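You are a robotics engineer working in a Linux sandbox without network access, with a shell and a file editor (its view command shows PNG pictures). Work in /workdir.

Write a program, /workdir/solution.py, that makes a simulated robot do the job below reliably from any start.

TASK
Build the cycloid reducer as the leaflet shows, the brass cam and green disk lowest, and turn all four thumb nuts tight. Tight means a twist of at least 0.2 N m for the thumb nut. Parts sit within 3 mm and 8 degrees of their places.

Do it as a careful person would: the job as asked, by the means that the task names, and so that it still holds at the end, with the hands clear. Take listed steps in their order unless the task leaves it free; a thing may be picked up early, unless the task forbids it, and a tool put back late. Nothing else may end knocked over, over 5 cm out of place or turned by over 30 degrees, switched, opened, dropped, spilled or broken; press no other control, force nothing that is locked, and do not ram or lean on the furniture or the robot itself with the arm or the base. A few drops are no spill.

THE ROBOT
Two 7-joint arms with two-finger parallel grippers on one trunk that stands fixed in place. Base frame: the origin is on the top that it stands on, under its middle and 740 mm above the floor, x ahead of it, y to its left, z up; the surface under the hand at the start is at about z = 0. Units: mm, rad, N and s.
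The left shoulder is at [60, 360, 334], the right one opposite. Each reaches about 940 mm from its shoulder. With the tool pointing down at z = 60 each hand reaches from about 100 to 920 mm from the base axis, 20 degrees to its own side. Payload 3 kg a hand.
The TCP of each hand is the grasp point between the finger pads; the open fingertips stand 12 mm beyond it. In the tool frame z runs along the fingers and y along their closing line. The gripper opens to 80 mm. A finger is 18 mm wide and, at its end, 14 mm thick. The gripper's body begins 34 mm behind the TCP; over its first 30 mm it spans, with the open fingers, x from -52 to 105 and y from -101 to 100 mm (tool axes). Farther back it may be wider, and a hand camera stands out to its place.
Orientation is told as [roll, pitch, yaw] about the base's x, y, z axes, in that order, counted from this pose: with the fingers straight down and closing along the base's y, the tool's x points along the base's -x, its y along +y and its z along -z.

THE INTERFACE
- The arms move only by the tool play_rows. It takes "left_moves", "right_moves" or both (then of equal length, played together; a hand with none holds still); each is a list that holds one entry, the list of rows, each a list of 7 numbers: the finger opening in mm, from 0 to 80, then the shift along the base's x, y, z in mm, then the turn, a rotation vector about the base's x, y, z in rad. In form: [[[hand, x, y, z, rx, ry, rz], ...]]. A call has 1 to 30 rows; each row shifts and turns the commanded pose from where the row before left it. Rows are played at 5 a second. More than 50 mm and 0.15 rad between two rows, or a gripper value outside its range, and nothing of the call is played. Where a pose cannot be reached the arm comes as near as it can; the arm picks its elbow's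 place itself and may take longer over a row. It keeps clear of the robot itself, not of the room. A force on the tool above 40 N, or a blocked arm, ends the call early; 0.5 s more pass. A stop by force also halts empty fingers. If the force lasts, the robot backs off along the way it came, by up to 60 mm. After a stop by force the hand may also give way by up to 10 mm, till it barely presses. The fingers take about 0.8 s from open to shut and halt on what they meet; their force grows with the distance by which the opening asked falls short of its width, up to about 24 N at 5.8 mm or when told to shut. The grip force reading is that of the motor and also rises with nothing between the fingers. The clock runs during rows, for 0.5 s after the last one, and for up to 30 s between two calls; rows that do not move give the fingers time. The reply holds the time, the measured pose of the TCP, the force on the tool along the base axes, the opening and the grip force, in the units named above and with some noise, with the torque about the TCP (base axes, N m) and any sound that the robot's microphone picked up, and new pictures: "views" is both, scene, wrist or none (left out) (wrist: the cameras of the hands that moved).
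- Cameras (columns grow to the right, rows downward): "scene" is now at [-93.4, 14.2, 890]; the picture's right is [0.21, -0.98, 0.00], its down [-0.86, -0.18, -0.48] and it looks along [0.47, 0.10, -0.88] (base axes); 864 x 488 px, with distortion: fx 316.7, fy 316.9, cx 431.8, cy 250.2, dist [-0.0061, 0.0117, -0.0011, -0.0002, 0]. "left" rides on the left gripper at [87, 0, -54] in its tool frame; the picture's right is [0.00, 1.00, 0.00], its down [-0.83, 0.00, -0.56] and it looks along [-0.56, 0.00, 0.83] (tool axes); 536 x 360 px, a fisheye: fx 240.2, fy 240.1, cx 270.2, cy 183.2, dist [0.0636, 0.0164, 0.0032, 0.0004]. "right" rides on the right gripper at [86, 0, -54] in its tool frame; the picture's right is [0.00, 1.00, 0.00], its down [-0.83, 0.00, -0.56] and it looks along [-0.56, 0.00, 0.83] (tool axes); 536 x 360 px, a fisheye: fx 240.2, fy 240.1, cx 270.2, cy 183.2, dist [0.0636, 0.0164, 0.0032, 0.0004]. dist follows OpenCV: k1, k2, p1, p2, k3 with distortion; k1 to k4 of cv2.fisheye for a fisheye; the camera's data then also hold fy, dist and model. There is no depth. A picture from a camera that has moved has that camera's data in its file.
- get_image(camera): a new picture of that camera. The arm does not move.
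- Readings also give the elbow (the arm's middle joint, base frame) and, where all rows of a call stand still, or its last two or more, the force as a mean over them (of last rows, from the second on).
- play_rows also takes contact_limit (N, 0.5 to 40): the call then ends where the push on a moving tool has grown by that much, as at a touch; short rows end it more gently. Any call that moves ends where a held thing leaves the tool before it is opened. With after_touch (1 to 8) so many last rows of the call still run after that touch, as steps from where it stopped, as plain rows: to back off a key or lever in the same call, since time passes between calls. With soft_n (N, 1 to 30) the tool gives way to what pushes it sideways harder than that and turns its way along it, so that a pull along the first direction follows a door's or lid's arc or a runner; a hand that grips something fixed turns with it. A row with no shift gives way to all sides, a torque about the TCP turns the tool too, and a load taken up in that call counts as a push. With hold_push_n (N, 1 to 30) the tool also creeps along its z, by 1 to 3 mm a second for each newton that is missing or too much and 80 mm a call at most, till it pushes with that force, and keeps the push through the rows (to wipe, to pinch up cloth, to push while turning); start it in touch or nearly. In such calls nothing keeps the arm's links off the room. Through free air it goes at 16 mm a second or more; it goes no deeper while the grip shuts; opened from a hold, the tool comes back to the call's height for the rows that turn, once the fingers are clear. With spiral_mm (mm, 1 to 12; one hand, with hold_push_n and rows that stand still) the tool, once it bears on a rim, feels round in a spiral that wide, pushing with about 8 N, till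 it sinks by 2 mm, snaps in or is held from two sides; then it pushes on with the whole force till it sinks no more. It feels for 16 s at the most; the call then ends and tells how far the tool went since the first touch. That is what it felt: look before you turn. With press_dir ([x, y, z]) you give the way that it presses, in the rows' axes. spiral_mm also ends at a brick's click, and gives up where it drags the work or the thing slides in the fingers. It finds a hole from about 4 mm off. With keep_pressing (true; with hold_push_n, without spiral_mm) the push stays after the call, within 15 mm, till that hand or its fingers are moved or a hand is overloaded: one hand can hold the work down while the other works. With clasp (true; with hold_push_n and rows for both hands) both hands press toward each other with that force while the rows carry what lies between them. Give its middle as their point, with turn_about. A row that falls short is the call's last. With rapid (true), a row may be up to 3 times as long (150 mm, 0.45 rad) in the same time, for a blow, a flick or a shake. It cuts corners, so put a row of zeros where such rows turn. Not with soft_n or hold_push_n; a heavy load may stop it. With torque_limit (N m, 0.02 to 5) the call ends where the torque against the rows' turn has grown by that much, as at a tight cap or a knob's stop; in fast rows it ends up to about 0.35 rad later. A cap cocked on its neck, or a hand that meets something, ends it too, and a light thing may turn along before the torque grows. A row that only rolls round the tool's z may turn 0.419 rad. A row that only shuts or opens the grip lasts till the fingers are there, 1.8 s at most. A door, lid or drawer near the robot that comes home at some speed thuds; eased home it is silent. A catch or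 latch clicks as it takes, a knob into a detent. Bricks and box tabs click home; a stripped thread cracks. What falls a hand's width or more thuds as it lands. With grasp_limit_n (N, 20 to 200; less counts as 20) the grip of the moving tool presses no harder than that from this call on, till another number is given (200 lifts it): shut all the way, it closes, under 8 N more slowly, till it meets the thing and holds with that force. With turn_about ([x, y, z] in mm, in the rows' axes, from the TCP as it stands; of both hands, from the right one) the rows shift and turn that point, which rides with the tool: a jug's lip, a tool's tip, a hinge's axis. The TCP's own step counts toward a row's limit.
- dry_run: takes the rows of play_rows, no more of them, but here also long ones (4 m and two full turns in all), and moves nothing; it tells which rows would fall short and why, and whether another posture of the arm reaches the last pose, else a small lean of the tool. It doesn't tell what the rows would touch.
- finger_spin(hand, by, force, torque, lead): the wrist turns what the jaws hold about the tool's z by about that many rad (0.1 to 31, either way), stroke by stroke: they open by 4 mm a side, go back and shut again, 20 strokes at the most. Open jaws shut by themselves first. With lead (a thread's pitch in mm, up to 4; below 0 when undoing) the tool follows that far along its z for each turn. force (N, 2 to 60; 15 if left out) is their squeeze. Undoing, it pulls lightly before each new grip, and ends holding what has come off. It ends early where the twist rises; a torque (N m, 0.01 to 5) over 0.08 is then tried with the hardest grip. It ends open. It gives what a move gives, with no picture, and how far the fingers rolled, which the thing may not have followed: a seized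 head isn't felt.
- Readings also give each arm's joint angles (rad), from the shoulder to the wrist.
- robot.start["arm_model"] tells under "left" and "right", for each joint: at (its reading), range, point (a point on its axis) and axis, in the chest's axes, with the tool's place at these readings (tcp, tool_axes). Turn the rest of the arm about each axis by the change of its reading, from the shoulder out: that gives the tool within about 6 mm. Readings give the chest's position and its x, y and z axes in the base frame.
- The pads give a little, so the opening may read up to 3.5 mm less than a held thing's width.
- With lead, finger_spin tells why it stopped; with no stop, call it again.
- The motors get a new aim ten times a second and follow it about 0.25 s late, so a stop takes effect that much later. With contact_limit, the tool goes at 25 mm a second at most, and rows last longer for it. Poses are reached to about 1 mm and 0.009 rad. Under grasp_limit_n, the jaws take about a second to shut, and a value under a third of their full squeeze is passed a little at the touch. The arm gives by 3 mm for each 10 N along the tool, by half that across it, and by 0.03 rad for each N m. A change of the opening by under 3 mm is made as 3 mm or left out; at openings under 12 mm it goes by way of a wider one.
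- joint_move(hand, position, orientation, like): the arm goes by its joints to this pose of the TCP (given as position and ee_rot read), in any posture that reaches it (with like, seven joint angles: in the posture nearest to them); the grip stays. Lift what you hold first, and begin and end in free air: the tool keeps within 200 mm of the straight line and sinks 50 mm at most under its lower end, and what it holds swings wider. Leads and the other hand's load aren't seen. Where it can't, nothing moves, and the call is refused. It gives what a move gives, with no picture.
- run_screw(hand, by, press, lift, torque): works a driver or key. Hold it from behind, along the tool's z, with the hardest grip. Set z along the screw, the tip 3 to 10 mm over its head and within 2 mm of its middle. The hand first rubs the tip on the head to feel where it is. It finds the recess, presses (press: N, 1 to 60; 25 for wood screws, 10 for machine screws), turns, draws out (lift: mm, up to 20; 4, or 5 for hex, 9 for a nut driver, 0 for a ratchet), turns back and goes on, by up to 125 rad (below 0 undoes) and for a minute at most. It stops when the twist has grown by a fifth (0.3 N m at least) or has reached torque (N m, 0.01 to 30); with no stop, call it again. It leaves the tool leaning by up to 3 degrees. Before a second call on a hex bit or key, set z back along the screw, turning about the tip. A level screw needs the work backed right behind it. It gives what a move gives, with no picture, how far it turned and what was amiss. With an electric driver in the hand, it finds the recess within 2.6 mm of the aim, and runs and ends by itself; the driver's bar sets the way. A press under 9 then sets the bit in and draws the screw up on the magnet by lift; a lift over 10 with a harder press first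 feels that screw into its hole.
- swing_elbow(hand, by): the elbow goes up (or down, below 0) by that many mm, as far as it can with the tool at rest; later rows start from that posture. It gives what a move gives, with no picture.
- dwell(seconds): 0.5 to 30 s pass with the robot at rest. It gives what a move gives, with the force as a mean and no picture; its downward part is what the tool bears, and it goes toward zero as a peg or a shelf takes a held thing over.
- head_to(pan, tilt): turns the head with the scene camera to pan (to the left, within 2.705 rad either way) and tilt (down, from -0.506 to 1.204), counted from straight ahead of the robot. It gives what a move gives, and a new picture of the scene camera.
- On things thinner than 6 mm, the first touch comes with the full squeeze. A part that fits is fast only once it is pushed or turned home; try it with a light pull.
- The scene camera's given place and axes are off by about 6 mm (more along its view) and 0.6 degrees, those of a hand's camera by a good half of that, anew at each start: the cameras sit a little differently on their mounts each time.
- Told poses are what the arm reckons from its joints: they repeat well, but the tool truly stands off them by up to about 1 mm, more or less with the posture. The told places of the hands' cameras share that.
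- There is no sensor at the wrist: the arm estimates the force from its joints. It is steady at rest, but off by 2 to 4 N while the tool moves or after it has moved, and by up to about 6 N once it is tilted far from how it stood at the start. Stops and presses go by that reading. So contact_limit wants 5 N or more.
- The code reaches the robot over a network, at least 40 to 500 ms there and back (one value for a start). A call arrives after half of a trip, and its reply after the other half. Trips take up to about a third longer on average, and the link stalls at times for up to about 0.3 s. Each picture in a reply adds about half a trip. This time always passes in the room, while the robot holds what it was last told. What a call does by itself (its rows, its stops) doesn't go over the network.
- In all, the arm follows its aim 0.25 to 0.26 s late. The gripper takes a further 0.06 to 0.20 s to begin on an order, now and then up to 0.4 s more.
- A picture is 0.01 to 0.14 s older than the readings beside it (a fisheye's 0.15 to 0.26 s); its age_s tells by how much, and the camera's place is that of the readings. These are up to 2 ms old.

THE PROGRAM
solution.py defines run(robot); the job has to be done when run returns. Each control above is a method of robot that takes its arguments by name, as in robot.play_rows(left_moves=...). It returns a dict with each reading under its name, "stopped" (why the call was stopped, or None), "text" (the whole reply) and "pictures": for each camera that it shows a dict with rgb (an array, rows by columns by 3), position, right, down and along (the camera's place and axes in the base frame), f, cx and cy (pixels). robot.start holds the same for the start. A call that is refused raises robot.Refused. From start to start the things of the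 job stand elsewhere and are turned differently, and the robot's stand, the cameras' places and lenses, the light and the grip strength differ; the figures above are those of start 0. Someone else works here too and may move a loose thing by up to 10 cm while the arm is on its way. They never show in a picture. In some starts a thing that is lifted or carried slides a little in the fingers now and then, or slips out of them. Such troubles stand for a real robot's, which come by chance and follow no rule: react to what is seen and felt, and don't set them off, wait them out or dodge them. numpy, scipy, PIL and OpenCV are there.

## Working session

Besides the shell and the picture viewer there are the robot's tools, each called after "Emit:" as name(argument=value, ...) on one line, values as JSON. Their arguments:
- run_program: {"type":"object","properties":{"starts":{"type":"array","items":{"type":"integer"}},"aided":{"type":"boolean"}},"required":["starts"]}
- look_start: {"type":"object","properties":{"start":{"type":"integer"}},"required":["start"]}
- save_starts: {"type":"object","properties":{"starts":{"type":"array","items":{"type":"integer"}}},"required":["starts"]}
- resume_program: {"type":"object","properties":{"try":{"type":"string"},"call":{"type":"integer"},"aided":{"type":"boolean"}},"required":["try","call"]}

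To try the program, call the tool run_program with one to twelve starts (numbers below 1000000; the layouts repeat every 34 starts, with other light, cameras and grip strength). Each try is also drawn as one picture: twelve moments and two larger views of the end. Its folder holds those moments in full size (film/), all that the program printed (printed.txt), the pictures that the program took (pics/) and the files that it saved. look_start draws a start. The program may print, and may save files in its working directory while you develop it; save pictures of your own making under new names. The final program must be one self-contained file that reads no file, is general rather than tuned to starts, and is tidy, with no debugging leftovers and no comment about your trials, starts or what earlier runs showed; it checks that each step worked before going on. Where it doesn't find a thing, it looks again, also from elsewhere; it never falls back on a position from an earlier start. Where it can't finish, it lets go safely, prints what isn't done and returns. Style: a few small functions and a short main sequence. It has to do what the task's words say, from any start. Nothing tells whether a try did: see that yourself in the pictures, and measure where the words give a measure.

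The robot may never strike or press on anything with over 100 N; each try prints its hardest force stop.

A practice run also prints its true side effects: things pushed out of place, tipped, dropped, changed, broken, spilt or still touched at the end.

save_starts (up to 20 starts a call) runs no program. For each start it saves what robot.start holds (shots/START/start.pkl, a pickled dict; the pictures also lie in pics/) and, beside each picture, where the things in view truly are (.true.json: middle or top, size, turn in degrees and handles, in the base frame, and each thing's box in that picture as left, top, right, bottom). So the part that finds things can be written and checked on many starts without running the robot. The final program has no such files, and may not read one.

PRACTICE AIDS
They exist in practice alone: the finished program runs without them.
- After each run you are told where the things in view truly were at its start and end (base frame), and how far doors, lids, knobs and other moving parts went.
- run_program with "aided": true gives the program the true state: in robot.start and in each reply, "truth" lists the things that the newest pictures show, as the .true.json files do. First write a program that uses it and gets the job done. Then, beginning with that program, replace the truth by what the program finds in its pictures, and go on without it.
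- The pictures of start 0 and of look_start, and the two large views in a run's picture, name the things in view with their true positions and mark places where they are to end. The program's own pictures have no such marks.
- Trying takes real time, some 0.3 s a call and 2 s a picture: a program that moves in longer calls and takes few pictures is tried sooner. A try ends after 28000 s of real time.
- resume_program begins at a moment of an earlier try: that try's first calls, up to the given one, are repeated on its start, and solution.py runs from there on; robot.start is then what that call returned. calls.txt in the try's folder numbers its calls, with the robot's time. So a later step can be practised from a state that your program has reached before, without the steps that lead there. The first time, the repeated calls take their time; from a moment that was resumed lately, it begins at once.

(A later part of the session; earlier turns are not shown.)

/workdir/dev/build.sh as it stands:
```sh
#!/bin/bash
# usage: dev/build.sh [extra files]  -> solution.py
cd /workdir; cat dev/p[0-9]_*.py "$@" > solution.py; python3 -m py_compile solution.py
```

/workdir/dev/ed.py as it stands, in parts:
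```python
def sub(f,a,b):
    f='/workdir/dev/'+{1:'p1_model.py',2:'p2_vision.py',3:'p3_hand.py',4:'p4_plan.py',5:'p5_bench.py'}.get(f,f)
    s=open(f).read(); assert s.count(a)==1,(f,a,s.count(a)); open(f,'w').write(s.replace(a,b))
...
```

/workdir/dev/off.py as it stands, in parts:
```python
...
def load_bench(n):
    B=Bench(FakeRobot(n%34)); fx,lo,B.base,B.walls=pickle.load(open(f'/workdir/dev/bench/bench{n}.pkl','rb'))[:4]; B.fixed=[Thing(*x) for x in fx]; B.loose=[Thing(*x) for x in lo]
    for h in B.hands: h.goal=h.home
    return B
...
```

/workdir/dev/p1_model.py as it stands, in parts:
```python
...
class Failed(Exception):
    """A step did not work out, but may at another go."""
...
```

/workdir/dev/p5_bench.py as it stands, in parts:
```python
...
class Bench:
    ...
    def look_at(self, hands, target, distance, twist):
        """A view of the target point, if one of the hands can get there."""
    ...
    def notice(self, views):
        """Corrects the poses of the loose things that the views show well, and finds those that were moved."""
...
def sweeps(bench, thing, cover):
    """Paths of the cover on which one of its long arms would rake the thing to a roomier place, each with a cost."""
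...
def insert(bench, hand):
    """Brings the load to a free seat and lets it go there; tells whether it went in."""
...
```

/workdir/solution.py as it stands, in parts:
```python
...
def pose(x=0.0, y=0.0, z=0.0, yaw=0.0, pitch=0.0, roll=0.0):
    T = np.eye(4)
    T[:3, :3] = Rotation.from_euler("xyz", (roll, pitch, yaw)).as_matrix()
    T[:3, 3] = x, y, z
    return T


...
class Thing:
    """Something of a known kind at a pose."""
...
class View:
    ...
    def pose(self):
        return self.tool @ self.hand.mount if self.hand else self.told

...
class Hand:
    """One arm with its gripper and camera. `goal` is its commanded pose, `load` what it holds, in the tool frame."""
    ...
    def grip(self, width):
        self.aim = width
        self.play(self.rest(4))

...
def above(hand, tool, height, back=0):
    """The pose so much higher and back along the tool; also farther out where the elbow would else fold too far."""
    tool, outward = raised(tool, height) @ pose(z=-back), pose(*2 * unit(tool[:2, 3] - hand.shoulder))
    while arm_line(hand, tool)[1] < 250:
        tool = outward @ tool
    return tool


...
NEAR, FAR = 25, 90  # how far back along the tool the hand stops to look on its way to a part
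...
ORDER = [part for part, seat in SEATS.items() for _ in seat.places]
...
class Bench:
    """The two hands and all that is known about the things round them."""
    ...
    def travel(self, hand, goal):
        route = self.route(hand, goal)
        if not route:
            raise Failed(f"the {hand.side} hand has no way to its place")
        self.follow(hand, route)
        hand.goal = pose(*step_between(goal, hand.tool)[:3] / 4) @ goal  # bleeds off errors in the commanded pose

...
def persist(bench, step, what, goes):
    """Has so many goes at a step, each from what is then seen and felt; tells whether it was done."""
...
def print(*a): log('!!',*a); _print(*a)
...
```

```bash
cd /workdir; sed -n 1,300p dev/p5_bench.py
```

```text
# ---------------------------------------------------------------- the bench and what lies on it

FURNITURE = Counter(["leaflet", "rack"])
TILTS = {"flange": (0.2, 1.4, 2.1, pi), "roller": (0.2, 1.2, 1.5)}  # at which they are likely to come to rest after a fall
PARTS = Counter(sorted(ORDER, key=lambda part: -SHAPES[part].radius))


class Bench:
    """The two hands and all that is known about the things round them."""

    def __init__(self, robot):
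        self.hands = [Hand(robot, side) for side in ("left", "right")]
        self.fixed = [Thing("mast", pose())] + [Thing("arm", pose(*hand.shoulder)) for hand in self.hands]
        self.loose, self.built, self.base, self.walls = [], [], None, (np.inf, -np.inf)
        self.tried, self.refused = [], []  # ways that went wrong, and ways that the arms can't follow
        self.unfound = Counter()

    def things(self, but=None):
        return [thing for thing in self.fixed + self.loose + self.built if thing is not but]

    def room(self, but=None):
        return Room(self.things(but) + [Thing("leeway", pose(*hand.shoulder)) for hand in self.hands], self.walls)

    def missing(self):
        loads = [hand.load for hand in self.hands if hand.load]
        return FURNITURE + PARTS - Counter(thing.part for thing in self.things() + loads)

    def park(self, hand):
        """Takes the hand home; tells whether it was away."""
        if norm(step_between(hand.goal, hand.home)) < 5:
            return False
        with suppress(Failed):
            self.follow(hand, self.way_to(hand, hand.home) or [])
        if norm(step_between(hand.goal, hand.home)) > 5:
            hand.unwind()
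        self.straighten(hand)
        return True

    def straighten(self, hand):
        if self.room().is_free(hand, hand.goal):
            hand.straighten()

    def way_to(self, hand, goal):
        self.straighten(hand)
        return self.room().route(hand, goal)

    def follow(self, hand, route):
        """Moves along the route; next to the wall in short stages, so that the elbow can't wander into it."""
        stage = 6 if hand.shoulder[1] - self.walls[1] < 300 else 99
        for first in range(0, len(route), stage):
            if first:
                self.straighten(hand)
            hand.move(*route[first:first + stage], pace=49)

    def route(self, hand, goal, *then):
        """A route to the goal, if the arm can follow it and go on through `then`. Parks the other arm first."""
        self.park(self.hands[hand is self.hands[0]])
        route = self.way_to(hand, goal)
        return route if route and hand.reaches([*route, *then]) else None

    def travel(self, hand, goal):
        route = self.route(hand, goal)
        if not route:
            raise Failed(f"the {hand.side} hand has no way to its place")
        self.follow(hand, route)
        hand.goal = pose(*step_between(goal, hand.tool)[:3] / 4) @ goal  # bleeds off errors in the commanded pose

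    def look_at(self, hands, target, distance, twist):
        """A view of the target point, if one of the hands can get there."""
        room, options = self.room(), []
        for hand, lean in product(hands, (0, 0.2, -0.2, 0.4, 0.6)):
            tool = viewpoint(hand, target, distance, twist, lean)
            options.append((room.strain(hand, tool, hand_boxes(80)) + 3 * abs(lean) + hand.goal[2, 3] / 100, hand, tool))
        for cost, hand, tool in sorted(options, key=lambda option: option[0]):
            if cost < np.inf:
                with suppress(Failed):
                    self.travel(hand, tool)
                    return [hand.look()]
        return []

    def confirm(self, thing, views, least=0.4):
        """Tells whether the views show the thing about where it is believed to be, and corrects its pose."""
        shape, others = thing.shape, self.things(thing)
        guesses = nearby(thing.pose, 4, 1, 4 / shape.radius * bool(shape.period), 1.5 / shape.radius)
        spread = (5, 5, 0.05, 0.001, 0.001, 0.1 if shape.period else 0.001) if thing.flat else FREE
        T, match = fit(shape, best_pose(shape, guesses, views, others), views, spread, others, (3, 2, 1.5, 1.5))
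        if match > least:
            thing.pose = T
        return match > least

    def notice(self, views):
        """Corrects the poses of the loose things that the views show well, and finds those that were moved."""
        for thing in list(self.loose):
            clear = [view for view in views if norm(view.pose[:3, 3] - thing.pose[:3, 3]) < 280
                     and view.share(thing, self.things(thing)) > 0.8]
            if clear and not self.confirm(thing, clear, 0.3):
                self.loose.remove(thing)
        self.discover(views, FURNITURE, self.fixed, 3)
        self.discover(views, PARTS, self.loose, 1.5)

    def discover(self, views, parts, known, cell):
        """Adds those of the parts to `known` that are missing and show in the views."""
        chart = Chart(views, self.things(), cell)
        for floor, part in product((0, 8, PLATE_TOP), parts):
            kinds = [kind for kind in PAINTS if kind.endswith(part) and self.missing()[part]]
            sightings = [(score, Thing(kind, raised(T, floor + 8.5))) for kind in kinds
                         for score, T in chart.likely(SHAPES[kind], PAINTS[kind], floor) if score > 0.5]
            for score, thing in sorted(sightings, key=lambda sighting: -sighting[0]):
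                larger = [other for other in self.things() if other.shape.radius > min(thing.shape.radius, 60)]
                thing.pose[2, 3] = max(other.floor(thing.pose) for other in larger)
                if (self.missing()[part] and abs(thing.pose[2, 3] - floor) < 9 and apart(thing.pose, self.base) < 750
                        and not any(other.clashes(thing) for other in self.things())):
                    clear = [view for view in views if thing.shape.radius > 30 or not self.misleads(view, thing)]
                    if clear and self.confirm(thing, best_views(clear, thing, self.things()), max(0.3, 1.02 - score)):
                        known.append(thing)

    def misleads(self, view, thing):
        """Tells whether the thing would be largely hidden in the view, or show just where a known part does."""
        top = thing.pose[:3, 3] + (0, 0, thing.shape.face.top)
        return view.share(thing, self.things()) < 0.55 or any(view.off_sight(top, other) < min(other.shape.radius + 2, 30)
                                                              for other in self.loose + self.built)

    def search(self, part):
        """Looks for things that have gone missing, first below the hand that worked last, then all over the table."""
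        if not any(thing.part == part for thing in self.loose):
            del self.unfound[part]
        last = min((hand.goal[:3, 3] for hand in self.hands), key=lambda place: place[2]) * (1, 1, 0)
        spots = grid((30, 200, 360, 500), self.base[1, 3] + np.linspace(-540, 540, 7), [0])
        traces = []
        for spot in [last, *sorted(spots, key=lambda spot: norm(spot - last))]:
            views = []
            for twist in (0.8, -0.8):
                for view in self.look_at(self.hands, spot, 280, twist) if self.missing() - self.unfound else []:
                    self.notice([view])
                    views.append(view)
            traces += self.traces(part, views) if views and self.missing()[part] else []
            traces = self.hunt(part, traces, 3 if spot is last else 0)
        self.hunt(part, traces, 6)
        self.unfound = self.missing()

    def traces(self, part, views):
        """Scores and points at which something of the part's colour and roughly its outline shows, and nothing known."""
        chart, known = Chart(views, self.things(), 2), cKDTree(Room(self.things(), self.walls).points)
        sightings = [(score, T[:3, 3] + (0, 0, floor + SHAPES[kind].height / 2))
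                     for kind, floor in product(PAINTS, (5, 85, 105)) if kind.endswith(part)
                     for score, T in chart.likely(SHAPES[kind], PAINTS[kind], floor, 0.4)]
        return [(score, spot) for score, spot in sightings if norm(spot[:2] - self.base[:2, 3]) < (750 if spot[2] < 80 else 100)
                and spot[0] < self.walls[0] - 30 and known.query(spot)[0] > 3]

    def hunt(self, part, traces, count):
        """Looks closely at the likeliest traces, as the part may lie tilted or overturned; gives the other traces."""
        for _ in range(count):
            if traces and self.missing()[part]:
                spot = max(traces, key=lambda trace: trace[0])[1]
                traces = [trace for trace in traces if norm(trace[1] - spot) > 30]
                views = [view for twist in (-1.3, 0, 1.3) for view in self.look_at(self.hands, spot, 200, twist)]
                if len(views) > 1:
                    T, match = any_pose(SHAPES[part], spot, TILTS.get(part, (0, 0.25, 0.5, pi / 2)), views, self.things())
                    if match > 0.5 and not any(other.clashes(Thing(part, T)) for other in self.things()):
                        self.loose.append(Thing(part, T))
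        return traces


# The left hand's places for a first look round (x, y, yaw, pitch); the right hand's mirror them.
OUTLOOKS = [(440, 400, 1.0, 0.1), (400, 400, 1.57, 0.15), (315, 360, 0, 0.59), (215, 40, -1.25, 0.59),
            (440, 110, 0, 0.4), (440, 360, 0, 0.35)]


def look_round(bench, height):
    views = []
    for hand, (x, y, yaw, pitch) in product(bench.hands, OUTLOOKS):
        side = np.sign(hand.shoulder[1])
        with suppress(Failed):
            bench.travel(hand, above(hand, pose(x, side * y, 0, side * yaw, pitch) @ DOWN, height))
            views.append(hand.look())
    return views


def measure_base(bench, guess):
    """Goes round the base with each hand, which also calibrates its camera; gives the views."""
    bench.fixed.append(Thing("base", guess))
    try:
        rounds = [sum((bench.look_at([hand], guess[:3, 3] + (0, 0, 85), 165, twist) for twist in (-1.8, -0.6, 0.6, 1.8)), [])
                  for hand in bench.hands[::-1]]
        A, B = (calibrate(hand, views, guess) for hand, views in zip(bench.hands[::-1], rounds))
    finally:
        bench.fixed.pop()
    bench.base = best_of(SHAFT, BASE.equivalents(A @ motion(step_of(inv(A) @ B) / 2)), sum(rounds, []))
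    bench.fixed.append(Thing("base", bench.base))
    return sum(rounds, [])


def survey(bench):
    """Finds the walls, the base and all that lies on the table."""
    views = []
    for height in (205, 250, 300):
        views += look_round(bench, height)
        chart = Chart(views, bench.things(), 3)
        far_edge, right_edge = chart.table_edges()
        bench.walls = far_edge + 30, right_edge - 100
        for _, guess in chart.likely(BASE, GREY)[:1]:
            with suppress(Failed):
                return bench.notice(views + measure_base(bench, guess))
    raise Stuck("the base was not found")


# ---------------------------------------------------------------- choosing how to take and place a part

Way = namedtuple("Way", "cost hand path pose")  # path: the poses of the tool; pose: that of the part at its end
Plan = namedtuple("Plan", "cost picks ends")


def by_cost(ways):
    return sorted(ways, key=lambda way: way.cost)


def count_alike(way, others):
    return sum(other.hand is way.hand and norm(step_between(way.path[-1], other.path[-1]) * (1, 1, 1, 60, 60, 60)) < 12
               for other in others)


def untried(bench, ways):
    """The possible ways by their cost, which grows if they were tried before."""
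    ways = [(way, count_alike(way, bench.tried)) for way in ways if way.cost < np.inf]
    return by_cost(way._replace(cost=way.cost + 10 * goes) for way, goes in ways if goes < 2)


def ways_to(bench, room, hand, held, poses, boxes, rise, back=0):
    """The hand's ways of coming from above and behind to one of the poses of a part that is `held` in the tool frame."""
    costs = [(room.strain(hand, T @ inv(held), boxes, rise), T @ inv(held), T) for T in poses]
    return untried(bench, [Way(cost, hand, [above(hand, tool, rise, back), raised(tool, rise), tool], T)
                           for cost, tool, T in costs if cost < np.inf])


def seatings(bench, part, room, hand, held):
    """The ways of bringing a held part to one of its free seats."""
    seat, pitches, (pitch, roll) = SEATS[part], GRIPS[part][0].pitches, np.arcsin(inv(held)[2, :2])
    if not min(pitches) - 0.12 < pitch < max(pitches) + 0.12 or abs(roll) > 0.12 or held[2, 2] > 0:
        return []
    free = [bench.base @ place for place in seat.places
            if not any(thing.part == part and apart(thing.pose, bench.base @ place) < 10 for thing in bench.built)]
    poses = [raised(T, seat.drop) for place in free for T in SHAPES[part].equivalents(place)]
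    return ways_to(bench, room, hand, held, poses, hand_boxes(seat.opening), seat.free + 12 - seat.drop)


def plans_for(bench, thing, grip, purpose=None):
    """Plans for taking a thing with a grip; only those for which purpose(room, hand, held) gives ways to go on, if given."""
    room, boxes, plans = bench.room(thing), hand_boxes(grip.opening, grip.width), []
    for hand, site, pitch in product(bench.hands, grip.sites, grip.pitches):
        held = pose(y=grip.drag) @ hold(thing.kind, site, pitch, grip.depth)
        picks = ways_to(bench, room, hand, held, thing.shape.equivalents(thing.pose), boxes, 10, FAR)
        ends = purpose(room, hand, held @ thing.shape.turn) if picks and purpose else []
        if ends or picks and not purpose:
            cost = 6 * abs(pitch) + hand.goal[2, 3] / 400 + sum(way.cost for way in picks[:1] + ends[:1])
            plans.append(Plan(cost, picks, ends))
    return by_cost(plans)


def choose(bench, ways):
    """The first of the ways that the robot finds itself able to follow."""
    for way in ways:
        if not count_alike(way, bench.refused):
            if bench.route(way.hand, *way.path):
                return way
            bench.refused.append(way)
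    return None


def sweeps(bench, thing, cover):
    """Paths of the cover on which one of its long arms would rake the thing to a roomier place, each with a cost."""
    others = [other for other in bench.things(thing) if other is not cover]
    tree, found = cKDTree(np.vstack([other.points for other in others])), []

    def roominess(shift):
        spot = thing.middle + shift
        return min(190, *(norm(spot[:2] - hand.shoulder) for hand in bench.hands)) + min(30, tree.query(spot)[0])

    for yaw, length in product(np.arange(0, 2 * pi, 0.15), (50, 80, 110)):
        frame = pose(*thing.middle[:2], thing.points[:, 2].min() + 3, yaw)
        shift, behind = length * frame[:3, 1], apply(inv(frame), thing.points)[:, 1].min() - 13
        if roominess(shift) > roominess(0) + 8 and not any(other.clashes(Thing(thing.kind, pose(*share * shift) @ thing.pose))
                                                           for other in others for share in np.linspace(0.2, 1, 5)):
            for side, tilt in product((0, pi), (0.05, 0.2, 0.35)):
                start = frame @ pose(y=behind, yaw=side) @ pose(14, pitch=tilt) @ pose(-88.8, yaw=pi / 4)
                away, end = pose(*unit(start[:3, 3] - thing.middle) * (40, 40, 0) + (0, 0, 70)), pose(*shift) @ start
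                path = [away @ start, raised(start, 30), start, end, raised(end, 30), away @ end]
                if all(tree.query(apply(A, cover.shape.surface) + share * (B - A)[:3, 3])[0].min() > 4.5
                       for A, B in zip(path, path[1:]) for share in np.linspace(0, 1, 6)):
                    found.append((3 * tilt - roominess(shift) / 5, path))
    return sorted(found, key=lambda sweep: sweep[0])[:60]


def rakings(bench, paths, room, hand, held):
    """The ways of taking the held cover along one of the paths."""
    ways = []
    for (cost, path), turn in product(paths, SHAPES["cover"].equivalents(np.eye(4))):
        tools = [T @ turn @ inv(held) for T in path]
        ways.append(Way(cost + sum(room.strain(hand, tool, hand_boxes(17)) for tool in tools[2:4]), hand, tools, path[2]))
```

```bash
cd /workdir; sed -n 300,600p dev/p5_bench.py; cat dev/dbg.py
```

```text
        ways.append(Way(cost + sum(room.strain(hand, tool, hand_boxes(17)) for tool in tools[2:4]), hand, tools, path[2]))
    return untried(bench, ways)


def resting(load):
    """The pose, in the tool frame, of the spot below the load as it is set down: upright if possible, else on its side."""
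    leans = [T for T in (pose(pitch=pitch) @ DOWN for pitch in np.arange(-0.6, 1.1, 0.01))
             if (extent(hand_boxes(0), T)[0][:, 2] - apply(T, load.points)[:, 2].min() > [1] * 6 + [6] * 5).all()]
    lean = max(leans or [DOWN], key=lambda T: (T @ load.pose)[2, 2])
    if (lean @ load.pose)[2, 2] < cos(0.55 * np.arctan(2 * load.shape.radius / load.shape.height)):
        lean = min(leans or [DOWN], key=lambda T: abs((T @ load.pose)[2, 2]) + 0.1 * abs(T[0, 2]))
    return inv(lean) @ pose(*apply(lean, load.middle)[:2], apply(lean, load.points)[:, 2].min(), yaw_of(lean @ load.pose))


def free_spots(bench, radius):
    """Roomy places on the table, well apart from each other, first those that both arms reach with ease."""
    spots = grid(np.arange(200, 521, 20), bench.base[1, 3] + np.arange(-400, 401, 20))
    space = cKDTree(bench.room().points[:, :2]).query(spots)[0] - radius
    reach = np.array([norm(spots - hand.shoulder, axis=1) for hand in bench.hands])
    cost = np.maximum(0, np.maximum(350 - reach, reach - 600)).sum(0) / 10 - np.minimum(space, 50)
    chosen = []
    for k in np.argsort(cost):
        if space[k] > 10 and all(norm(spots[k] - spot) > 70 for spot in chosen):
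            chosen.append(spots[k])
    return chosen[:12]


# ---------------------------------------------------------------- the steps

def take(bench, thing, grip, purpose=None):
    """Takes the thing with the grip if there is a plan for it; gives the hand that did."""
    for plan in plans_for(bench, thing, grip, purpose):
        pick = choose(bench, plan.picks)
        if pick and (not purpose or choose(bench, plan.ends)):
            bench.tried.append(pick)
            thing.pose = pick.pose
            grasp(bench, pick.hand, thing, grip, inv(pick.path[-1]) @ pick.pose)
            return pick.hand
    return None


def fetch(bench, part):
    """Takes a part of this kind, if it can in a way that suits its seat, else in any way, else one that is in the way."""
    wanted = sorted((thing for thing in bench.loose if thing.part == part),
                    key=lambda thing: (thing.flat, thing.kind == part, apart(thing.pose, bench.base)))
    if not wanted:
        raise Stuck(f"the {part} was not found")
    gaps = {thing: apart(thing.pose, wanted[0].pose) - thing.shape.radius for thing in bench.loose if thing.part != part}
    around_it = sorted((thing for thing in gaps if gaps[thing] < 130), key=gaps.get)
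    for thing, grip, purpose in ([(thing, GRIPS[thing.kind][0], partial(seatings, bench, part)) for thing in wanted]
                                 + [(thing, grip, None) for thing in wanted + around_it for grip in GRIPS[thing.kind]]):
        if hand := take(bench, thing, grip, purpose):
            return hand
    if any([bench.park(hand) for hand in bench.hands]):
        raise Failed(f"the {part} cannot be reached from here")
    for thing, cover in product(wanted, [thing for thing in bench.loose if thing.part == "cover" != part]):
        if hand := rake(bench, thing, cover):
            return hand
    raise Stuck(f"the {part} cannot be reached")


def rake(bench, thing, cover):
    """Rakes a thing out of a corner with the cover if there is a plan for it; gives the hand that holds the cover."""
    purpose = partial(rakings, bench, sweeps(bench, thing, cover))
    hand = take(bench, cover, GRIPS["cover"][0], purpose)
    if way := hand and choose(bench, purpose(bench.room(), hand, hand.load.pose)):
        bench.tried.append(way)
        bench.travel(hand, way.path[0])
        for tool in way.path[1:]:
            hand.feel_to(tool, 8, 10)
        thing.pose = pose(*step_between(*way.path[2:4])[:3]) @ thing.pose
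    return hand


def close_in(bench, hand, thing, grip, held):
    """Brings the open jaws round the thing, looking at it twice on the way; tells whether nothing was in their way."""
    hand.aim = grip.opening
    bench.travel(hand, above(hand, thing.pose @ inv(held), 10, FAR))
    far = hand.look()
    bench.notice([far])
    if thing not in bench.loose or bench.room(thing).clearance(hand, thing.pose @ inv(held), hand_boxes(hand.aim)) < -1:
        raise Failed(f"the {thing.kind} is not quite where it was")
    if not hand.feel_to(above(hand, thing.pose @ inv(held), 10, NEAR), 12, 12):
        return False
    views = [view for view in (hand.look(), far) if view.share(thing, bench.things(thing)) > 0.3]
    if views and not (bench.confirm(thing, views[:1]) and bench.confirm(thing, views)):
        bench.loose.remove(thing)
        raise Failed(f"the {thing.kind} is gone")
    tool = thing.pose @ inv(held)
    hand.move(above(hand, tool, 10, NEAR - 10), pace=12)
    return hand.feel_to(raised(tool, 10), 12, 10) and hand.feel_to(tool, 12, 10)


def grasp(bench, hand, thing, grip, held):
    """Grips the thing and lifts it off."""
    if close_in(bench, hand, thing, grip, held):
        hand.grip(0)
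    if not abs(hand.width - grip.width + 0.7) < 2.5:
        hand.grip(grip.opening)
        hand.move(above(hand, hand.goal, 5, NEAR), pace=12)
        raise Failed(f"the {thing.kind} was missed")
    bench.loose.remove(thing)
    hand.load, hand.load_views = Thing(thing.part, pose(y=-grip.drag) @ inv(hand.tool) @ thing.pose @ thing.shape.turn), []
    hand.move(raised(hand.goal, 10), above(hand, hand.goal, 10, NEAR), pace=12)
    inspect(hand)


def inspect(hand):
    """Looks how the load sits in the fingers; gives the view and how far that is from what was believed, if it shows."""
    load, view = hand.load, hand.look()
    shape, views = load.shape, [view.in_hand()]
    spread = 1, 1, 0.5, 0.02, 0.02, 1.5 / shape.radius if shape.period else 0.001
    T, match = fit(shape, load.pose, views, spread)
    if match < 0.75:
        shifts = np.linspace(-10, 10, 21)
        slides = [pose(x, 0, z, pitch=pitch) @ T for x, z, pitch in grid(shifts, shifts, np.linspace(-0.35, 0.35, 15))]
        slid, slid_match = fit(shape, best_pose(shape, slides, views, blur=1.5), views, spread)
        if slid_match > max(match + 0.1, 0.6):
            T, match, hand.load_views = slid, slid_match, []
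    if load.part in KEYED:
        hand.load_views += views
        turned = best_of(shape, [T @ pose(yaw=yaw) for yaw in shape.turns(1.2 / shape.radius)], hand.load_views)
        T = fit(shape, turned if abs(yaw_of(inv(T) @ turned)) > 4 / shape.radius else T, views, spread)[0]
    change, load.pose = step_of(inv(load.pose) @ T), T
    return view, norm(change * (1, 1, 1, 30, 30, 30)) if match > 0.35 else np.inf


def true_seat(bench, hand, view, place):
    """The seat as this view shows it: the arm's errors differ with its posture, and the flange has some play."""
    others = bench.built + [Thing(hand.load.kind, view.tool @ hand.load.pose)]
    base, match = fit(BASE, bench.base, [view], (2, 2, 2, 0.002, 0.002, 0.01), others)
    place = base @ inv(bench.base) @ place
    if hand.load.part == "bearing":
        flange = others.pop(-2)
        found, match = fit(flange.shape, base @ inv(bench.base) @ flange.pose, [view], (2, 2, 0.3, 0.002, 0.002, 0.001), others)
        place[:2, 3] = found[:2, 3] if match > 0.4 else place[:2, 3]
    return place


def insert(bench, hand):
    """Brings the load to a free seat and lets it go there; tells whether it went in."""
    seat = SEATS[hand.load.part]
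    for _ in range(4):
        way = choose(bench, seatings(bench, hand.load.part, bench.room(), hand, hand.load.pose))
        if way is None:
            return False
        bench.tried.append(way)
        place = raised(way.pose, -seat.drop)
        bench.travel(hand, raised(place, seat.free + 12) @ inv(hand.load.pose))
        view, change = inspect(hand)
        if change > 4:
            continue
        aim = true_seat(bench, hand, view, place)
        over, down = (raised(aim, height) @ inv(hand.load.pose) for height in (seat.free, seat.drop))
        hand.move(over, pace=6)
        if not hand.feel_to(down, 4, 8):
            hand.press_in(10)
        if hand.tool[2, 3] < down[2, 3] + 2.5:
            return check_seat(bench, hand, let_go(hand, seat.opening, hand.load.kind, place), aim)
        hand.move(raised(hand.goal, over[2, 3] - hand.goal[2, 3]), pace=10)
    return False


def let_go(hand, opening, kind, T):
    hand.load = None
    hand.grip(opening)
    hand.move(raised(hand.goal, 20), above(hand, hand.goal, 20, NEAR), pace=15)
    return Thing(kind, T)


def check_seat(bench, hand, thing, aim):
    """Looks, if need be from several sides, whether the thing sits right down on its seat; if not, it counts as loose."""
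    views, others = [hand.look()], bench.things()
    for twists in ((), (1.2,), (-1.2,)):
        views += [view for twist in twists for view in bench.look_at([hand], aim[:3, 3], 160, twist)]
        T = best_of(thing.shape, [raised(aim, z) for z in range(0, SEATS[thing.part].free, 3)], views, others)
        T, match = fit(thing.shape, T, views, (1, 1, 2, 0.02, 0.02, 0.03), others)
        if match > 0.4 and apart(aim, T) < 3 and abs(T[2, 3] - aim[2, 3]) < 3:
            bench.built.append(thing)
            return True
    if match > 0.4:
        bench.loose.append(Thing(thing.kind, T))
    raise Failed(f"the {thing.kind} is not on its seat")


def put_aside(bench, hand):
    """Sets the load down on a free spot, if possible so that it can be taken from there straight to its seat."""
    kind, held = hand.load.kind, resting(hand.load)
    room, opening = bench.room(), hand.width + 11
    turned = [[pose(*spot, 0, yaw) for yaw in np.arange(0, 2 * pi, 0.3)] for spot in free_spots(bench, SHAPES[kind].radius)]
    ways = [way for poses in turned for way in ways_to(bench, room, hand, held, poses, hand_boxes(opening), 20)[:6:2]]
    for purpose, way in product((partial(seatings, bench, kind), None), ways):
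        if plans_for(bench, Thing(kind, way.pose), GRIPS[kind][0], purpose) and choose(bench, [way]):
            bench.tried.append(way)
            bench.travel(hand, way.path[1])
            hand.feel_to(raised(way.path[2], -1.5), 3, 7)
            if hand.tool[2, 3] > way.path[2][2, 3] + 15:
                raise Failed("the spot is not free")
            upright = (inv(held) @ hand.load.pose)[2, 2] > 0.99  # else it has to be looked for once it has settled
            return bench.loose.extend([let_go(hand, opening, kind, way.pose)] * int(upright))
    raise Stuck(f"there is no room to set the {kind} down")


def install(bench, part):
    """Gets one more part of this kind onto its seat, or else one step nearer to it; tells which."""
    hand = next((hand for hand in bench.hands if hand.load), None)
    if hand is None:
        bench.search(part)
        hand = fetch(bench, part)
    if hand.load.part == part and insert(bench, hand):
        return True
    put_aside(bench, hand)
    return False


def tighten(bench, nut):
    """Runs a nut down its stud and turns it tight; tells whether it is felt to be tight and seen to be down."""
    grip, room = GRIPS["nut"][0], bench.room(nut)
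    held = hold("nut", pose(), 0, grip.depth)
    sweeps = {hand: [from_polar(hand, *polar(hand, nut.pose @ inv(held))[:3], twist) for twist in np.linspace(-0.3, -2.6, 9)]
              for hand in bench.hands}
    hand = min(sweeps, key=lambda hand: sum(min(room.strain(hand, T, hand_boxes(grip.opening)), 99) for T in sweeps[hand]))
    hand.aim = grip.opening
    bench.travel(hand, above(hand, sweeps[hand][0], 35))
    locate_nut(bench, hand, nut)
    tool = pose(*nut.pose[:3, 3] - (sweeps[hand][0] @ held)[:3, 3]) @ sweeps[hand][0]
    hand.move(raised(tool, 22), pace=12)
    hand.feel_to(tool, 6, 10)
    lowest, tight = tool[2, 3] - (nut.pose[2, 3] - NUT_DOWN) - 1.5, False
    for _ in range(6):
        angle = 2 * pi * (hand.goal[2, 3] - lowest) / NUT_PITCH
        tight = tight or angle > 1 and hand.spin(min(31, angle), 1.25 * TIGHT)
    tight = hand.spin(0.5, 1.6 * TIGHT) or tight or hand.spin(0.5, 1.1 * TIGHT)
    hand.move(raised(hand.goal, 20), above(hand, hand.goal, 45), pace=15)
    locate_nut(bench, hand, nut)
    return tight and nut.pose[2, 3] < NUT_DOWN + 2


def locate_nut(bench, hand, nut):
    """Looks how far down its stud a nut is."""
    views, others = [hand.look()], bench.things(nut)
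    poses = [raised(nut.pose, z - nut.pose[2, 3]) @ pose(yaw=yaw)
             for z in np.arange(NUT_DOWN - 1, NUT_START + 3, 0.75) for yaw in nut.shape.turns(0.1)]
    nut.pose, match = fit(nut.shape, best_pose(nut.shape, poses, views, others), views, (0.5, 0.5, 1, 0.001, 0.001, 0.1), others)


def persist(bench, step, what, goes):
    """Has so many goes at a step, each from what is then seen and felt; tells whether it was done."""
    bench.tried.clear()
    for _ in range(goes):
        bench.refused.clear()
        try:
            if step(bench, what):
                return True
        except Failed as mishap:
            print(f"Trying again: {mishap}.")
    return False


def withdraw(bench):
    """Sets down what is still held and takes both hands out of the way."""
    for hand in sorted(bench.hands, key=lambda hand: not hand.load):
        with suppress(Failed, Stuck):
            if hand.load:
                put_aside(bench, hand)
        with suppress(Failed):
            if hand.load:
                hand.feel_to(raised(hand.goal, -hand.goal[2, 3]), 6, 8)
                let_go(hand, hand.width + 11, hand.load.kind, hand.tool @ hand.load.pose)
        with suppress(Failed):
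            bench.park(hand)


def run(robot):
    bench = Bench(robot)
    try:
        survey(bench)
        for part in ORDER:
            if not persist(bench, install, part, 20):
                raise Stuck(f"the {part} did not go in")
        slack = [nut for nut in bench.built[-4:] if not persist(bench, tighten, nut, 3)]
        print(f"Not done: {len(slack)} of the nuts did not come tight." if slack else "The reducer is built and tight.")
    except Stuck as trouble:
        print(f"Not done: {trouble}. Still to fit: {', '.join(ORDER[len(bench.built):])}. No nut is tight yet.")
    finally:
        withdraw(bench)


# ---- development logging
import sys as _sys, time as _time
np.set_printoptions(precision=1,suppress=True,linewidth=200,sign=' ')
S6=np.array((1,1,1,57.3,57.3,57.3))
_log=open('log.txt','w'); _print=print; _calls=[0]
def log(*a): _print(*a,file=_log,flush=True)
def print(*a): log('!!',*a); _print(*a)
def _who(k=2): return _sys._getframe(k).f_code.co_name
def _name(shape): return next((k for k,s in SHAPES.items() if s is shape),'BASE' if shape is BASE else '?')
_fit=fit
def fit(shape,guess,views,*a,**k):
    T,m=_fit(shape,guess,views,*a,**k); w=_who()
    if w=='confirm': w+='<'+_who(3)
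    if (w!='confirm<notice' or m<.55) and w!='calibrate': log(f'    fit {w} {_name(shape)} {m:.2f}',step_of(inv(guess)@T)*S6,'at',T[:3,3])
    return T,m
_best_of=best_of
def best_of(shape,poses,*a,**k):
    T=_best_of(shape,poses,*a,**k); log(f'    best_of {_who()} {_name(shape)} {[i for i,p in enumerate(poses) if p is T]}/{len(poses)}'); return T
def _wrap(name,show=lambda *a:''):
    f=globals()[name]
    def g(*a,**k):
        log(f'  > {name}',show(*a,**k),f'call {_calls[0]}'); t=_time.process_time(); r=f(*a,**k)
        if _time.process_time()-t>25: log(f'  < {name} cpu {_time.process_time()-t:.0f}')
        return r
    globals()[name]=g
import pickle as _pk
def _dump(b):
    T=lambda ts:[(t.kind,t.pose) for t in ts]
    H=[{k:(T([v])[0] if k=='load' and v else v) for k,v in h.__dict__.items() if k not in ('robot','reading','load_views')} for h in b.hands]
    _pk.dump((T(b.fixed),T(b.loose),b.base,b.walls,T(b.built),H),open(f'state_{_calls[0]:04d}.pkl','wb')); return ''
def _restore(robot,data):
    fx,lo,base,walls,bu,H=_pk.loads(data); b=Bench.__new__(Bench); T=lambda ts:[Thing(*t) for t in ts]
    b.fixed,b.loose,b.built,b.base,b.walls,b.tried,b.refused,b.hands,b.unfound=T(fx),T(lo),T(bu),base,walls,[],[],[],Counter()
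    r=robot.dwell(seconds=.5)
    for d in H:
        h=Hand.__new__(Hand); h.__dict__.update(d); h.robot,h.reading,h.load_views=robot,r,[]; h.load=h.load and Thing(*h.load); b.hands.append(h)
    return b
_wrap('install',lambda b,p:p.upper()+_dump(b)); _wrap('put_aside'); _wrap('survey'); _wrap('tighten',lambda b,n,*a:str(n.pose[:3,3])+_dump(b))
_wrap('grasp',lambda b,h,t,g,held:f'{h.side} {t.kind} {t.pose[:3,3]} polar {polar(h,t.pose@inv(held))*(1,57.3,1,57.3,57.3,57.3)}')
def _state(h): return f"{h.side[0]} {np.array(h.read('position'))} F {np.array(h.read('contact_force'))} w {h.width} el {norm(h.read('elbow')-arm_line(h,h.tool)[0][-1]):.0f} {(h.reading['stopped'] or '')[-110:]}"
def _method(name,show):
    f=getattr(Hand,name)
    def g(h,*a,**k):
        try: r=f(h,*a,**k)
        except Failed: log(f'    {name} FAILED <{_who()}',_state(h)); raise
        s=show(h,r,*a,**k)
        if s is not None: log(f'    {name}',s,_state(h))
        return r
    setattr(Hand,name,g)
_method('feel_to',lambda h,r,g,*a:step_between(g,h.tool)*S6); _method('press_in',lambda *a:''); _method('grip',lambda h,r,w:None if w else '')
_method('spin',lambda h,r,*a:f"{a} rolled {h.reading['fingers rolled']} twist {polar(h,h.tool)[3]:.2f}"); _method('move',lambda *a,**k:None)
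_method('reaches',lambda h,r,p:None if r else f'NO {_who(4)} {p[-1][:3,3]} '+h.robot.last_dry[h.robot.last_dry.find('fall short'):][:120])
class _Robot:
    def __init__(s,r): s._r=r; s.start=r.start; s.Refused=r.Refused
    def __getattr__(s,n):
        def g(**k):
            _calls[0]+=1; r=getattr(s._r,n)(**k)
            if n=='dry_run': s.last_dry=r['text']
            if n=='joint_move': log('    joint_move',k['hand'],r[k['hand']+'_joint angles'],r['stopped'])
            if 'sound' in r or 'thud' in r.get('text','') or 'crack' in r.get('text',''): log('    SOUND',r.get('sound'))
            for c in r.get('pictures',{}): log(f'    pic {_calls[0]} {c}')
            return r
        return g
_run=run
def run(robot):
    import traceback
    try: globals().get('main',_run)(_Robot(robot))
    except Exception: print(traceback.format_exc())
    _print('calls',_calls[0],'cpu',round(_time.process_time()))
def _resume(robot):
    bench=_restore(robot,STATE); globals()['Bench']=lambda r:bench; globals()['survey']=lambda b:None
    rest=ORDER[len(bench.built):]; _all=list(ORDER)
    class _O(list):
        def __iter__(s): return iter(rest)
    globals()['ORDER']=_O(_all); _run(robot)
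```

```bash
cd /workdir; cat dev/ed.py; python3 - <<'E'
import sys; sys.path.insert(0,'dev')
from ed import *
sub(5,'''    purpose = partial(rakings, bench, sweeps(bench, thing, cover))
''','''    for twist in (0.8, -0.8):
        for view in bench.look_at(bench.hands, thing.middle, 200, twist):
            bench.notice([view])
    if thing not in bench.loose:
        raise Failed(f"the {thing.kind} is not where it was")
    purpose = partial(rakings, bench, sweeps(bench, thing, cover))
''')
E
cat dev/t_rake.py; cat dev/off.py | head -80; cat dev/f.sh
```

```text
def sub(f,a,b):
    f='/workdir/dev/'+{1:'p1_model.py',2:'p2_vision.py',3:'p3_hand.py',4:'p4_plan.py',5:'p5_bench.py'}.get(f,f)
    s=open(f).read(); assert s.count(a)==1,(f,a,s.count(a)); open(f,'w').write(s.replace(a,b))
def between(f,a,z,b):
    # replaces from the start of a up to (not including) z
    f='/workdir/dev/'+{1:'p1_model.py',2:'p2_vision.py',3:'p3_hand.py',4:'p4_plan.py',5:'p5_bench.py'}.get(f,f)
    s=open(f).read(); assert s.count(a)==1,(f,a,s.count(a)); i=s.index(a); j=s.index(z,i+1) if z else len(s); open(f,'w').write(s[:i]+b+s[j:])
from off import *
ims=[]
for a in sys.argv[1:]:
    n,x,y=map(int,a.split(',')); B=load_bench(n); th=min(B.loose,key=lambda t:norm(t.pose[:2,3]-(x,y))); cv=[t for t in B.loose if t.kind=='cover'][0]
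    B.loose=[t for t in B.loose if t is th or t is cv or (t.part!='roller' and (apart(t.pose,th.pose)-t.shape.radius>130 or norm(t.pose[:2,3]-(60,-360))<155))]
    t=time.time(); S=sweeps(B,th,cv); print(n,th.kind,len(S),[round(s[0],1) for s in S[::8]],round(time.time()-t)); t=time.time()
    P=plans_for(B,cv,GRIPS['cover'][0],partial(rakings,B,S)); print(len(P),round(time.time()-t))
    im=np.full((450,400,3),255,np.uint8)
    def dots(P,c):
        for p in P: cv2.circle(im,(int(p[0]),int(-p[1]-100)),0,c,-1)
    dots(B.room(cv).points,(120,120,120))
    for p in P[:4]:
        w=p.ends[0]; print('  ',round(p.cost,1),w.hand.side,len(p.ends),w.path[2][:3,3],w.path[3][:3,3],polar(w.hand,w.path[2]),'tilt',np.arccos(w.pose[2,2]).round(2))
    if P:
        w=P[0].ends[0]; s=step_between(*w.path[2:4])[:3]; dots(apply(w.pose,cv.shape.surface),(0,0,255)); dots(th.points+s,(0,160,0)); dots(apply(w.path[2],grid(np.arange(-21,22,6),np.arange(-103,104,6),[-34])),(255,0,0))
    elif S: dots(apply(S[0][1][2],cv.shape.surface),(0,0,255))
    ims.append(im)
cv2.imwrite('/workdir/pics/a.png',np.hstack(ims))
# offline helpers: exec the library, rebuild Views from saved runs
import pickle,sys,glob,json,time
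exec(''.join(open(f).read() for f in sorted(glob.glob('/workdir/dev/p[0-9]_*.py'))))
np.set_printoptions(precision=2,suppress=True,linewidth=170)
def loadpic(p):
    c=json.load(open(p.replace('.png','.json'))); c['rgb']=cv2.imread(p)[:,:,::-1].copy(); return c
class FakeRobot:
    def __init__(s,n): s.start=pickle.load(open(f'/workdir/shots/{n}/start.pkl','rb'))
def mkview(p,h,w=80):
    h.reading=dict(h.reading); h.reading[h.side+'_gripper_width']=w; return View(loadpic(p),h)
def overlay(v,items,k=3,box=None,gain=1.3,others=()):
    im=cv2.resize(np.clip((v.tones**2-8)*gain,0,255).astype('uint8'),None,fx=k,fy=k,interpolation=cv2.INTER_CUBIC)
    for shape,T in items:
        P,_=v.edges(shape,T,others)
        for u in v.project(apply(T,P)): cv2.circle(im,tuple(np.round((u+.5)*k-.5).astype(int)),0 if k<4 else 1,(255,0,255),-1)
    if box: im=im[box[1]*k:box[3]*k,box[0]*k:box[2]*k]
    return np.ascontiguousarray(im[:,:,::-1])
def state(run):
    return eval([l for f in glob.glob(f'/workdir/runs/{run}*/**/*.txt',recursive=True) for l in open(f) if l.startswith('STATE')][-1][6:])
def strength(v,shape,T,others=()):
    P,t=v.edges(shape,T,others)
    uv,n=v.normals(P,t,T)
    c=norm(sample(v.tones,(uv+.6*n)[None])-sample(v.tones,(uv-.6*n)[None]),axis=-1)[0]
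    return np.sqrt(c).mean()
def tune(make,x0,steps,cases,rounds=4):
    # cases: (view,T,spread,others); coordinate search on shape parameters, refitting poses
    x=np.array(x0,float); steps=np.array(steps,float); Ts=[c[1] for c in cases]
    f=lambda x:np.mean([strength(c[0],sh,T,c[3]) for sh in [make(*map(float,x))] for c,T in zip(cases,Ts)])
    for r in range(rounds):
        Ts=[fit(make(*map(float,x)),T,[c[0]],c[2],c[3],reaches=(2,1.5,1.5))[0] for c,T in zip(cases,Ts)]
        for i in range(len(x)):
            ds=np.linspace(-2,2,7)*steps[i]; vals=[f(x+np.eye(len(x))[i]*d) for d in ds]
            x[i]+=ds[np.argmax(vals)]
        steps*=.6; print(x,round(max(vals),3))
    return x,Ts
def zoom(v,shape,T,half,k,others=(),dots=True,gain=1.3):
    u=v.project(apply(T,np.array([0,0,shape.height/2]))).astype(int); u=np.clip(u,half,np.array(v.tones.shape[1::-1])-half)
    return overlay(v,[(shape,T)] if dots else [],k,(u[0]-half,u[1]-half,u[0]+half,u[1]+half),gain,others)
def load_run(n,run='030'):
    d=glob.glob(f'/workdir/runs/{run}_start{n}')[0]; S=eval(open(d+'/state.txt').read()[6:]); r=FakeRobot(n%34)
    hands=[Hand(r,'left'),Hand(r,'right')]; views=[]
    for h,m,b in zip(hands,S['mount'],S['base']):
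        h.mount,h.base=np.array(m),np.array(b)
        views.append([mkview(f,h) for f in sorted(glob.glob(f'{d}/pics/*_{h.side}.png')) if '/000_' not in f])
    return hands,views
def truths(n):
    out=[]
    for f in sorted(glob.glob(f'/workdir/shots/{n}/pics/*.true.json')):
        for t in json.load(open(f))['things']:
            if not any(t['centre']==o['centre'] for o in out): out.append(t)
    return out
L12=[1,18,2,3,6,7,10,13,14,20,24,33]
def load_bench(n):
    B=Bench(FakeRobot(n%34)); fx,lo,B.base,B.walls=pickle.load(open(f'/workdir/dev/bench/bench{n}.pkl','rb'))[:4]; B.fixed=[Thing(*x) for x in fx]; B.loose=[Thing(*x) for x in lo]
    for h in B.hands: h.goal=h.home
    return B
def load_state(run,call=None):
    d=glob.glob(f'/workdir/runs/{run}')[0]; n=int(d.split('start')[-1])
    fs=sorted(glob.glob(d+'/state_*.pkl')); f=fs[0] if call is None else f'{d}/state_{call:04d}.pkl'
    fx,lo,base,walls,bu,H=pickle.load(open(f,'rb')); B=Bench(FakeRobot(n%34)); T=lambda ts:[Thing(*t) for t in ts]
    B.fixed,B.loose,B.built,B.base,B.walls=T(fx),T(lo),T(bu),base,walls
    for h,x in zip(B.hands,H): h.__dict__.update(x); h.load=h.load and Thing(*h.load)
    B.files=[f for f in sorted(glob.glob(d+'/pics/*.png')) if '/000_' not in f]
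    B.view=lambda f,w=80:mkview(f if isinstance(f,str) else glob.glob(f'{d}/pics/{f:03d}_*.png')[0],B.hands['right' in (f if isinstance(f,str) else glob.glob(f'{d}/pics/{f:03d}_*.png')[0])],w)
    return B
def view_at(run,call):
    # the view of the program's call number, with the state of the step that it belongs to
    d=f'/workdir/runs/{run}'; st=max(int(f[-8:-4]) for f in glob.glob(d+'/state_*.pkl') if int(f[-8:-4])<call)
    B=load_state(run,st); L=[]; w={'l':80,'r':80}
    import re
    for l in open(d+'/log.txt'):
        m=re.search(r' ([lr]) \[.* w ([\d.]+) ',l)
        if m: w[m[1]]=float(m[2])
        if l.startswith('    pic '): L.append((int(l.split()[1]),w[l.split()[2][0]]))
    k=[c for c,_ in L].index(call)
    return B,B.view(B.files[k],L[k][1])
#!/bin/bash
# f.sh RUN START -> filtered log
grep -v "pic \|confirm<discover" /workdir/runs/$1_start$2/log.txt | sed 's/  */ /g;s/l changed by as much as was asked; the commanded pose now lies on the row.s line, as far along as the tool got/TOUCH/;s/ol passed its limit at/HIT/;s/(the readings are from after the stop); the commanded pose is now the measured one//;s/2 (\w* hand): it sank and bears again.*/SANK/' | cut -c1-${W:-190}
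```

```bash
cd /workdir; dev/build.sh; python3 -m pyflakes solution.py 2>&1 | head; cat > dev/t_smoke.py <<'E'
from off import *
# smoke test of the planning code with a robot that always says yes
Hand.reaches=lambda h,p:True
Hand.straighten=lambda h:None
def mv(h,*p,**k): h.goal=p[-1]
Hand.move=mv
def ft(h,g,*a): h.goal=g; return True
Hand.feel_to=ft
Hand.tool=property(lambda h:h.__dict__.get('goal',h.model_tool))
def gr(h,w): h.aim=w
Hand.grip=gr
def grasp(bench,hand,thing,grip,held):
    bench.travel(hand,above(hand,thing.pose@inv(held),10,FAR)); hand.goal=thing.pose@inv(held)
    bench.loose.remove(thing); hand.load=Thing(thing.part,pose(y=-grip.drag)@held@thing.shape.turn); hand.goal=above(hand,hand.goal,10,NEAR)
    print('grasp',hand.side,thing.kind,thing.pose[:3,3],flush=True)
inspect=lambda h:(None,0)
true_seat=lambda b,h,v,p:p
def check_seat(b,h,t,a): b.built.append(t); return True
Bench.look_at=lambda *a:[]
Bench.search=lambda *a:None
for n in map(int,sys.argv[1:]):
    B=load_bench(n); t=time.time()
    try:
        for part in ORDER:
            if not persist(B,install,part,20): print('FAIL',part); break
    except Stuck as e: print('STUCK',e)
    print(n,len(B.built),time.time()-t)
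E
cd dev; (timeout 500 python3 t_smoke.py 13 > /tmp/s13.txt 2>&1 &); timeout 500 python3 t_smoke.py 2; cat /tmp/s13.txt
```

```text
python3.13: No module named pyflakes
Traceback (most recent call last):
  File "/workdir/dev/t_smoke.py", line 25, in <module>
    if not persist(B,install,part,20): print('FAIL',part); break
           ~~~~~~~^^^^^^^^^^^^^^^^^^^
  File "<string>", line 1511, in persist
  File "<string>", line 1467, in install
  File "<string>", line 1305, in fetch
  File "<string>", line 1290, in take
  File "<string>", line 1354, in grasp
  File "<string>", line 1337, in close_in
  File "<string>", line 694, in look
  File "<string>", line 646, in play
AttributeError: 'FakeRobot' object has no attribute 'play_rows'Traceback (most recent call last):
  File "/workdir/dev/t_smoke.py", line 25, in <module>
    if not persist(B,install,part,20): print('FAIL',part); break
           ~~~~~~~^^^^^^^^^^^^^^^^^^^
  File "<string>", line 1511, in persist
  File "<string>", line 1467, in install
  File "<string>", line 1305, in fetch
  File "<string>", line 1290, in take
  File "<string>", line 1354, in grasp
  File "<string>", line 1337, in close_in
  File "<string>", line 694, in look
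  File "<string>", line 646, in play
AttributeError: 'FakeRobot' object has no attribute 'play_rows'
```

```bash
cd /workdir/dev; sed -i "1s/.*/exec(open('\/workdir\/dev\/off.py').read())/" t_smoke.py; (timeout 560 python3 t_smoke.py 13 > /tmp/s13.txt 2>&1 &); timeout 560 python3 t_smoke.py 2; sleep 5; cat /tmp/s13.txt
```

```text
grasp left roller [ 205.75 -112.55    0.  ]
grasp left roller [ 259.07 -281.27   -0.  ]
grasp left roller [ 159.96 -195.02   -0.01]
grasp left roller [ 475.04 -179.21    0.  ]
grasp left roller [ 169.05 -318.12   -0.02]
grasp right roller [ 514.24 -252.5    -0.  ]
grasp right roller [ 198.39 -550.7    -0.  ]
grasp right roller [ 398.53 -615.32    0.  ]
grasp left brass cam [128.29 -65.1   -0.  ]
grasp right green disk [131.39 167.27  -0.01]
grasp left green disk [240.    50.15   0.  ]
grasp left steel cam [ 87.37 -11.16   0.  ]
grasp left steel cam [240.    30.15   0.  ]
grasp left yellow disk [391.33 268.7   -0.03]
grasp left flange [470.79 -68.57   0.  ]
grasp right bearing [ 430.68 -361.7     0.  ]
grasp left cover [460.33 100.45   0.05]
grasp right nut [ 466.95 -241.32   -0.  ]
grasp right nut [ 413.56 -299.71   -0.  ]
grasp right nut [ 521.42 -370.15   -0.  ]
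grasp right nut [ 368.5  -485.81   -0.01]
2 19 66.809574842453
grasp right roller [ 399.31 -183.43    0.01]
grasp left roller [ 195.52 -226.13    0.  ]
grasp left roller [ 438.04 -246.76   -0.01]
grasp left roller [ 371.01 -305.9    -0.  ]
grasp left roller [ 479.53 -223.18    0.  ]
grasp left roller [ 112.26 -230.4    -0.  ]
grasp right roller [ 415.56 -499.72    0.  ]
Trying again: the roller cannot be reached from here.
grasp left cover [452.5   31.95  -0.02]
grasp right lying roller [ 153.5  -480.08   -0.  ]
STUCK the roller was not found
13 7 42.63174843788147
```

```bash
cd /workdir; mkdir -p dev/old/v5; cp dev/p[0-9]_*.py dev/old/v5/; dev/build.sh dev/dbg.py
```

```text
(no output)
```

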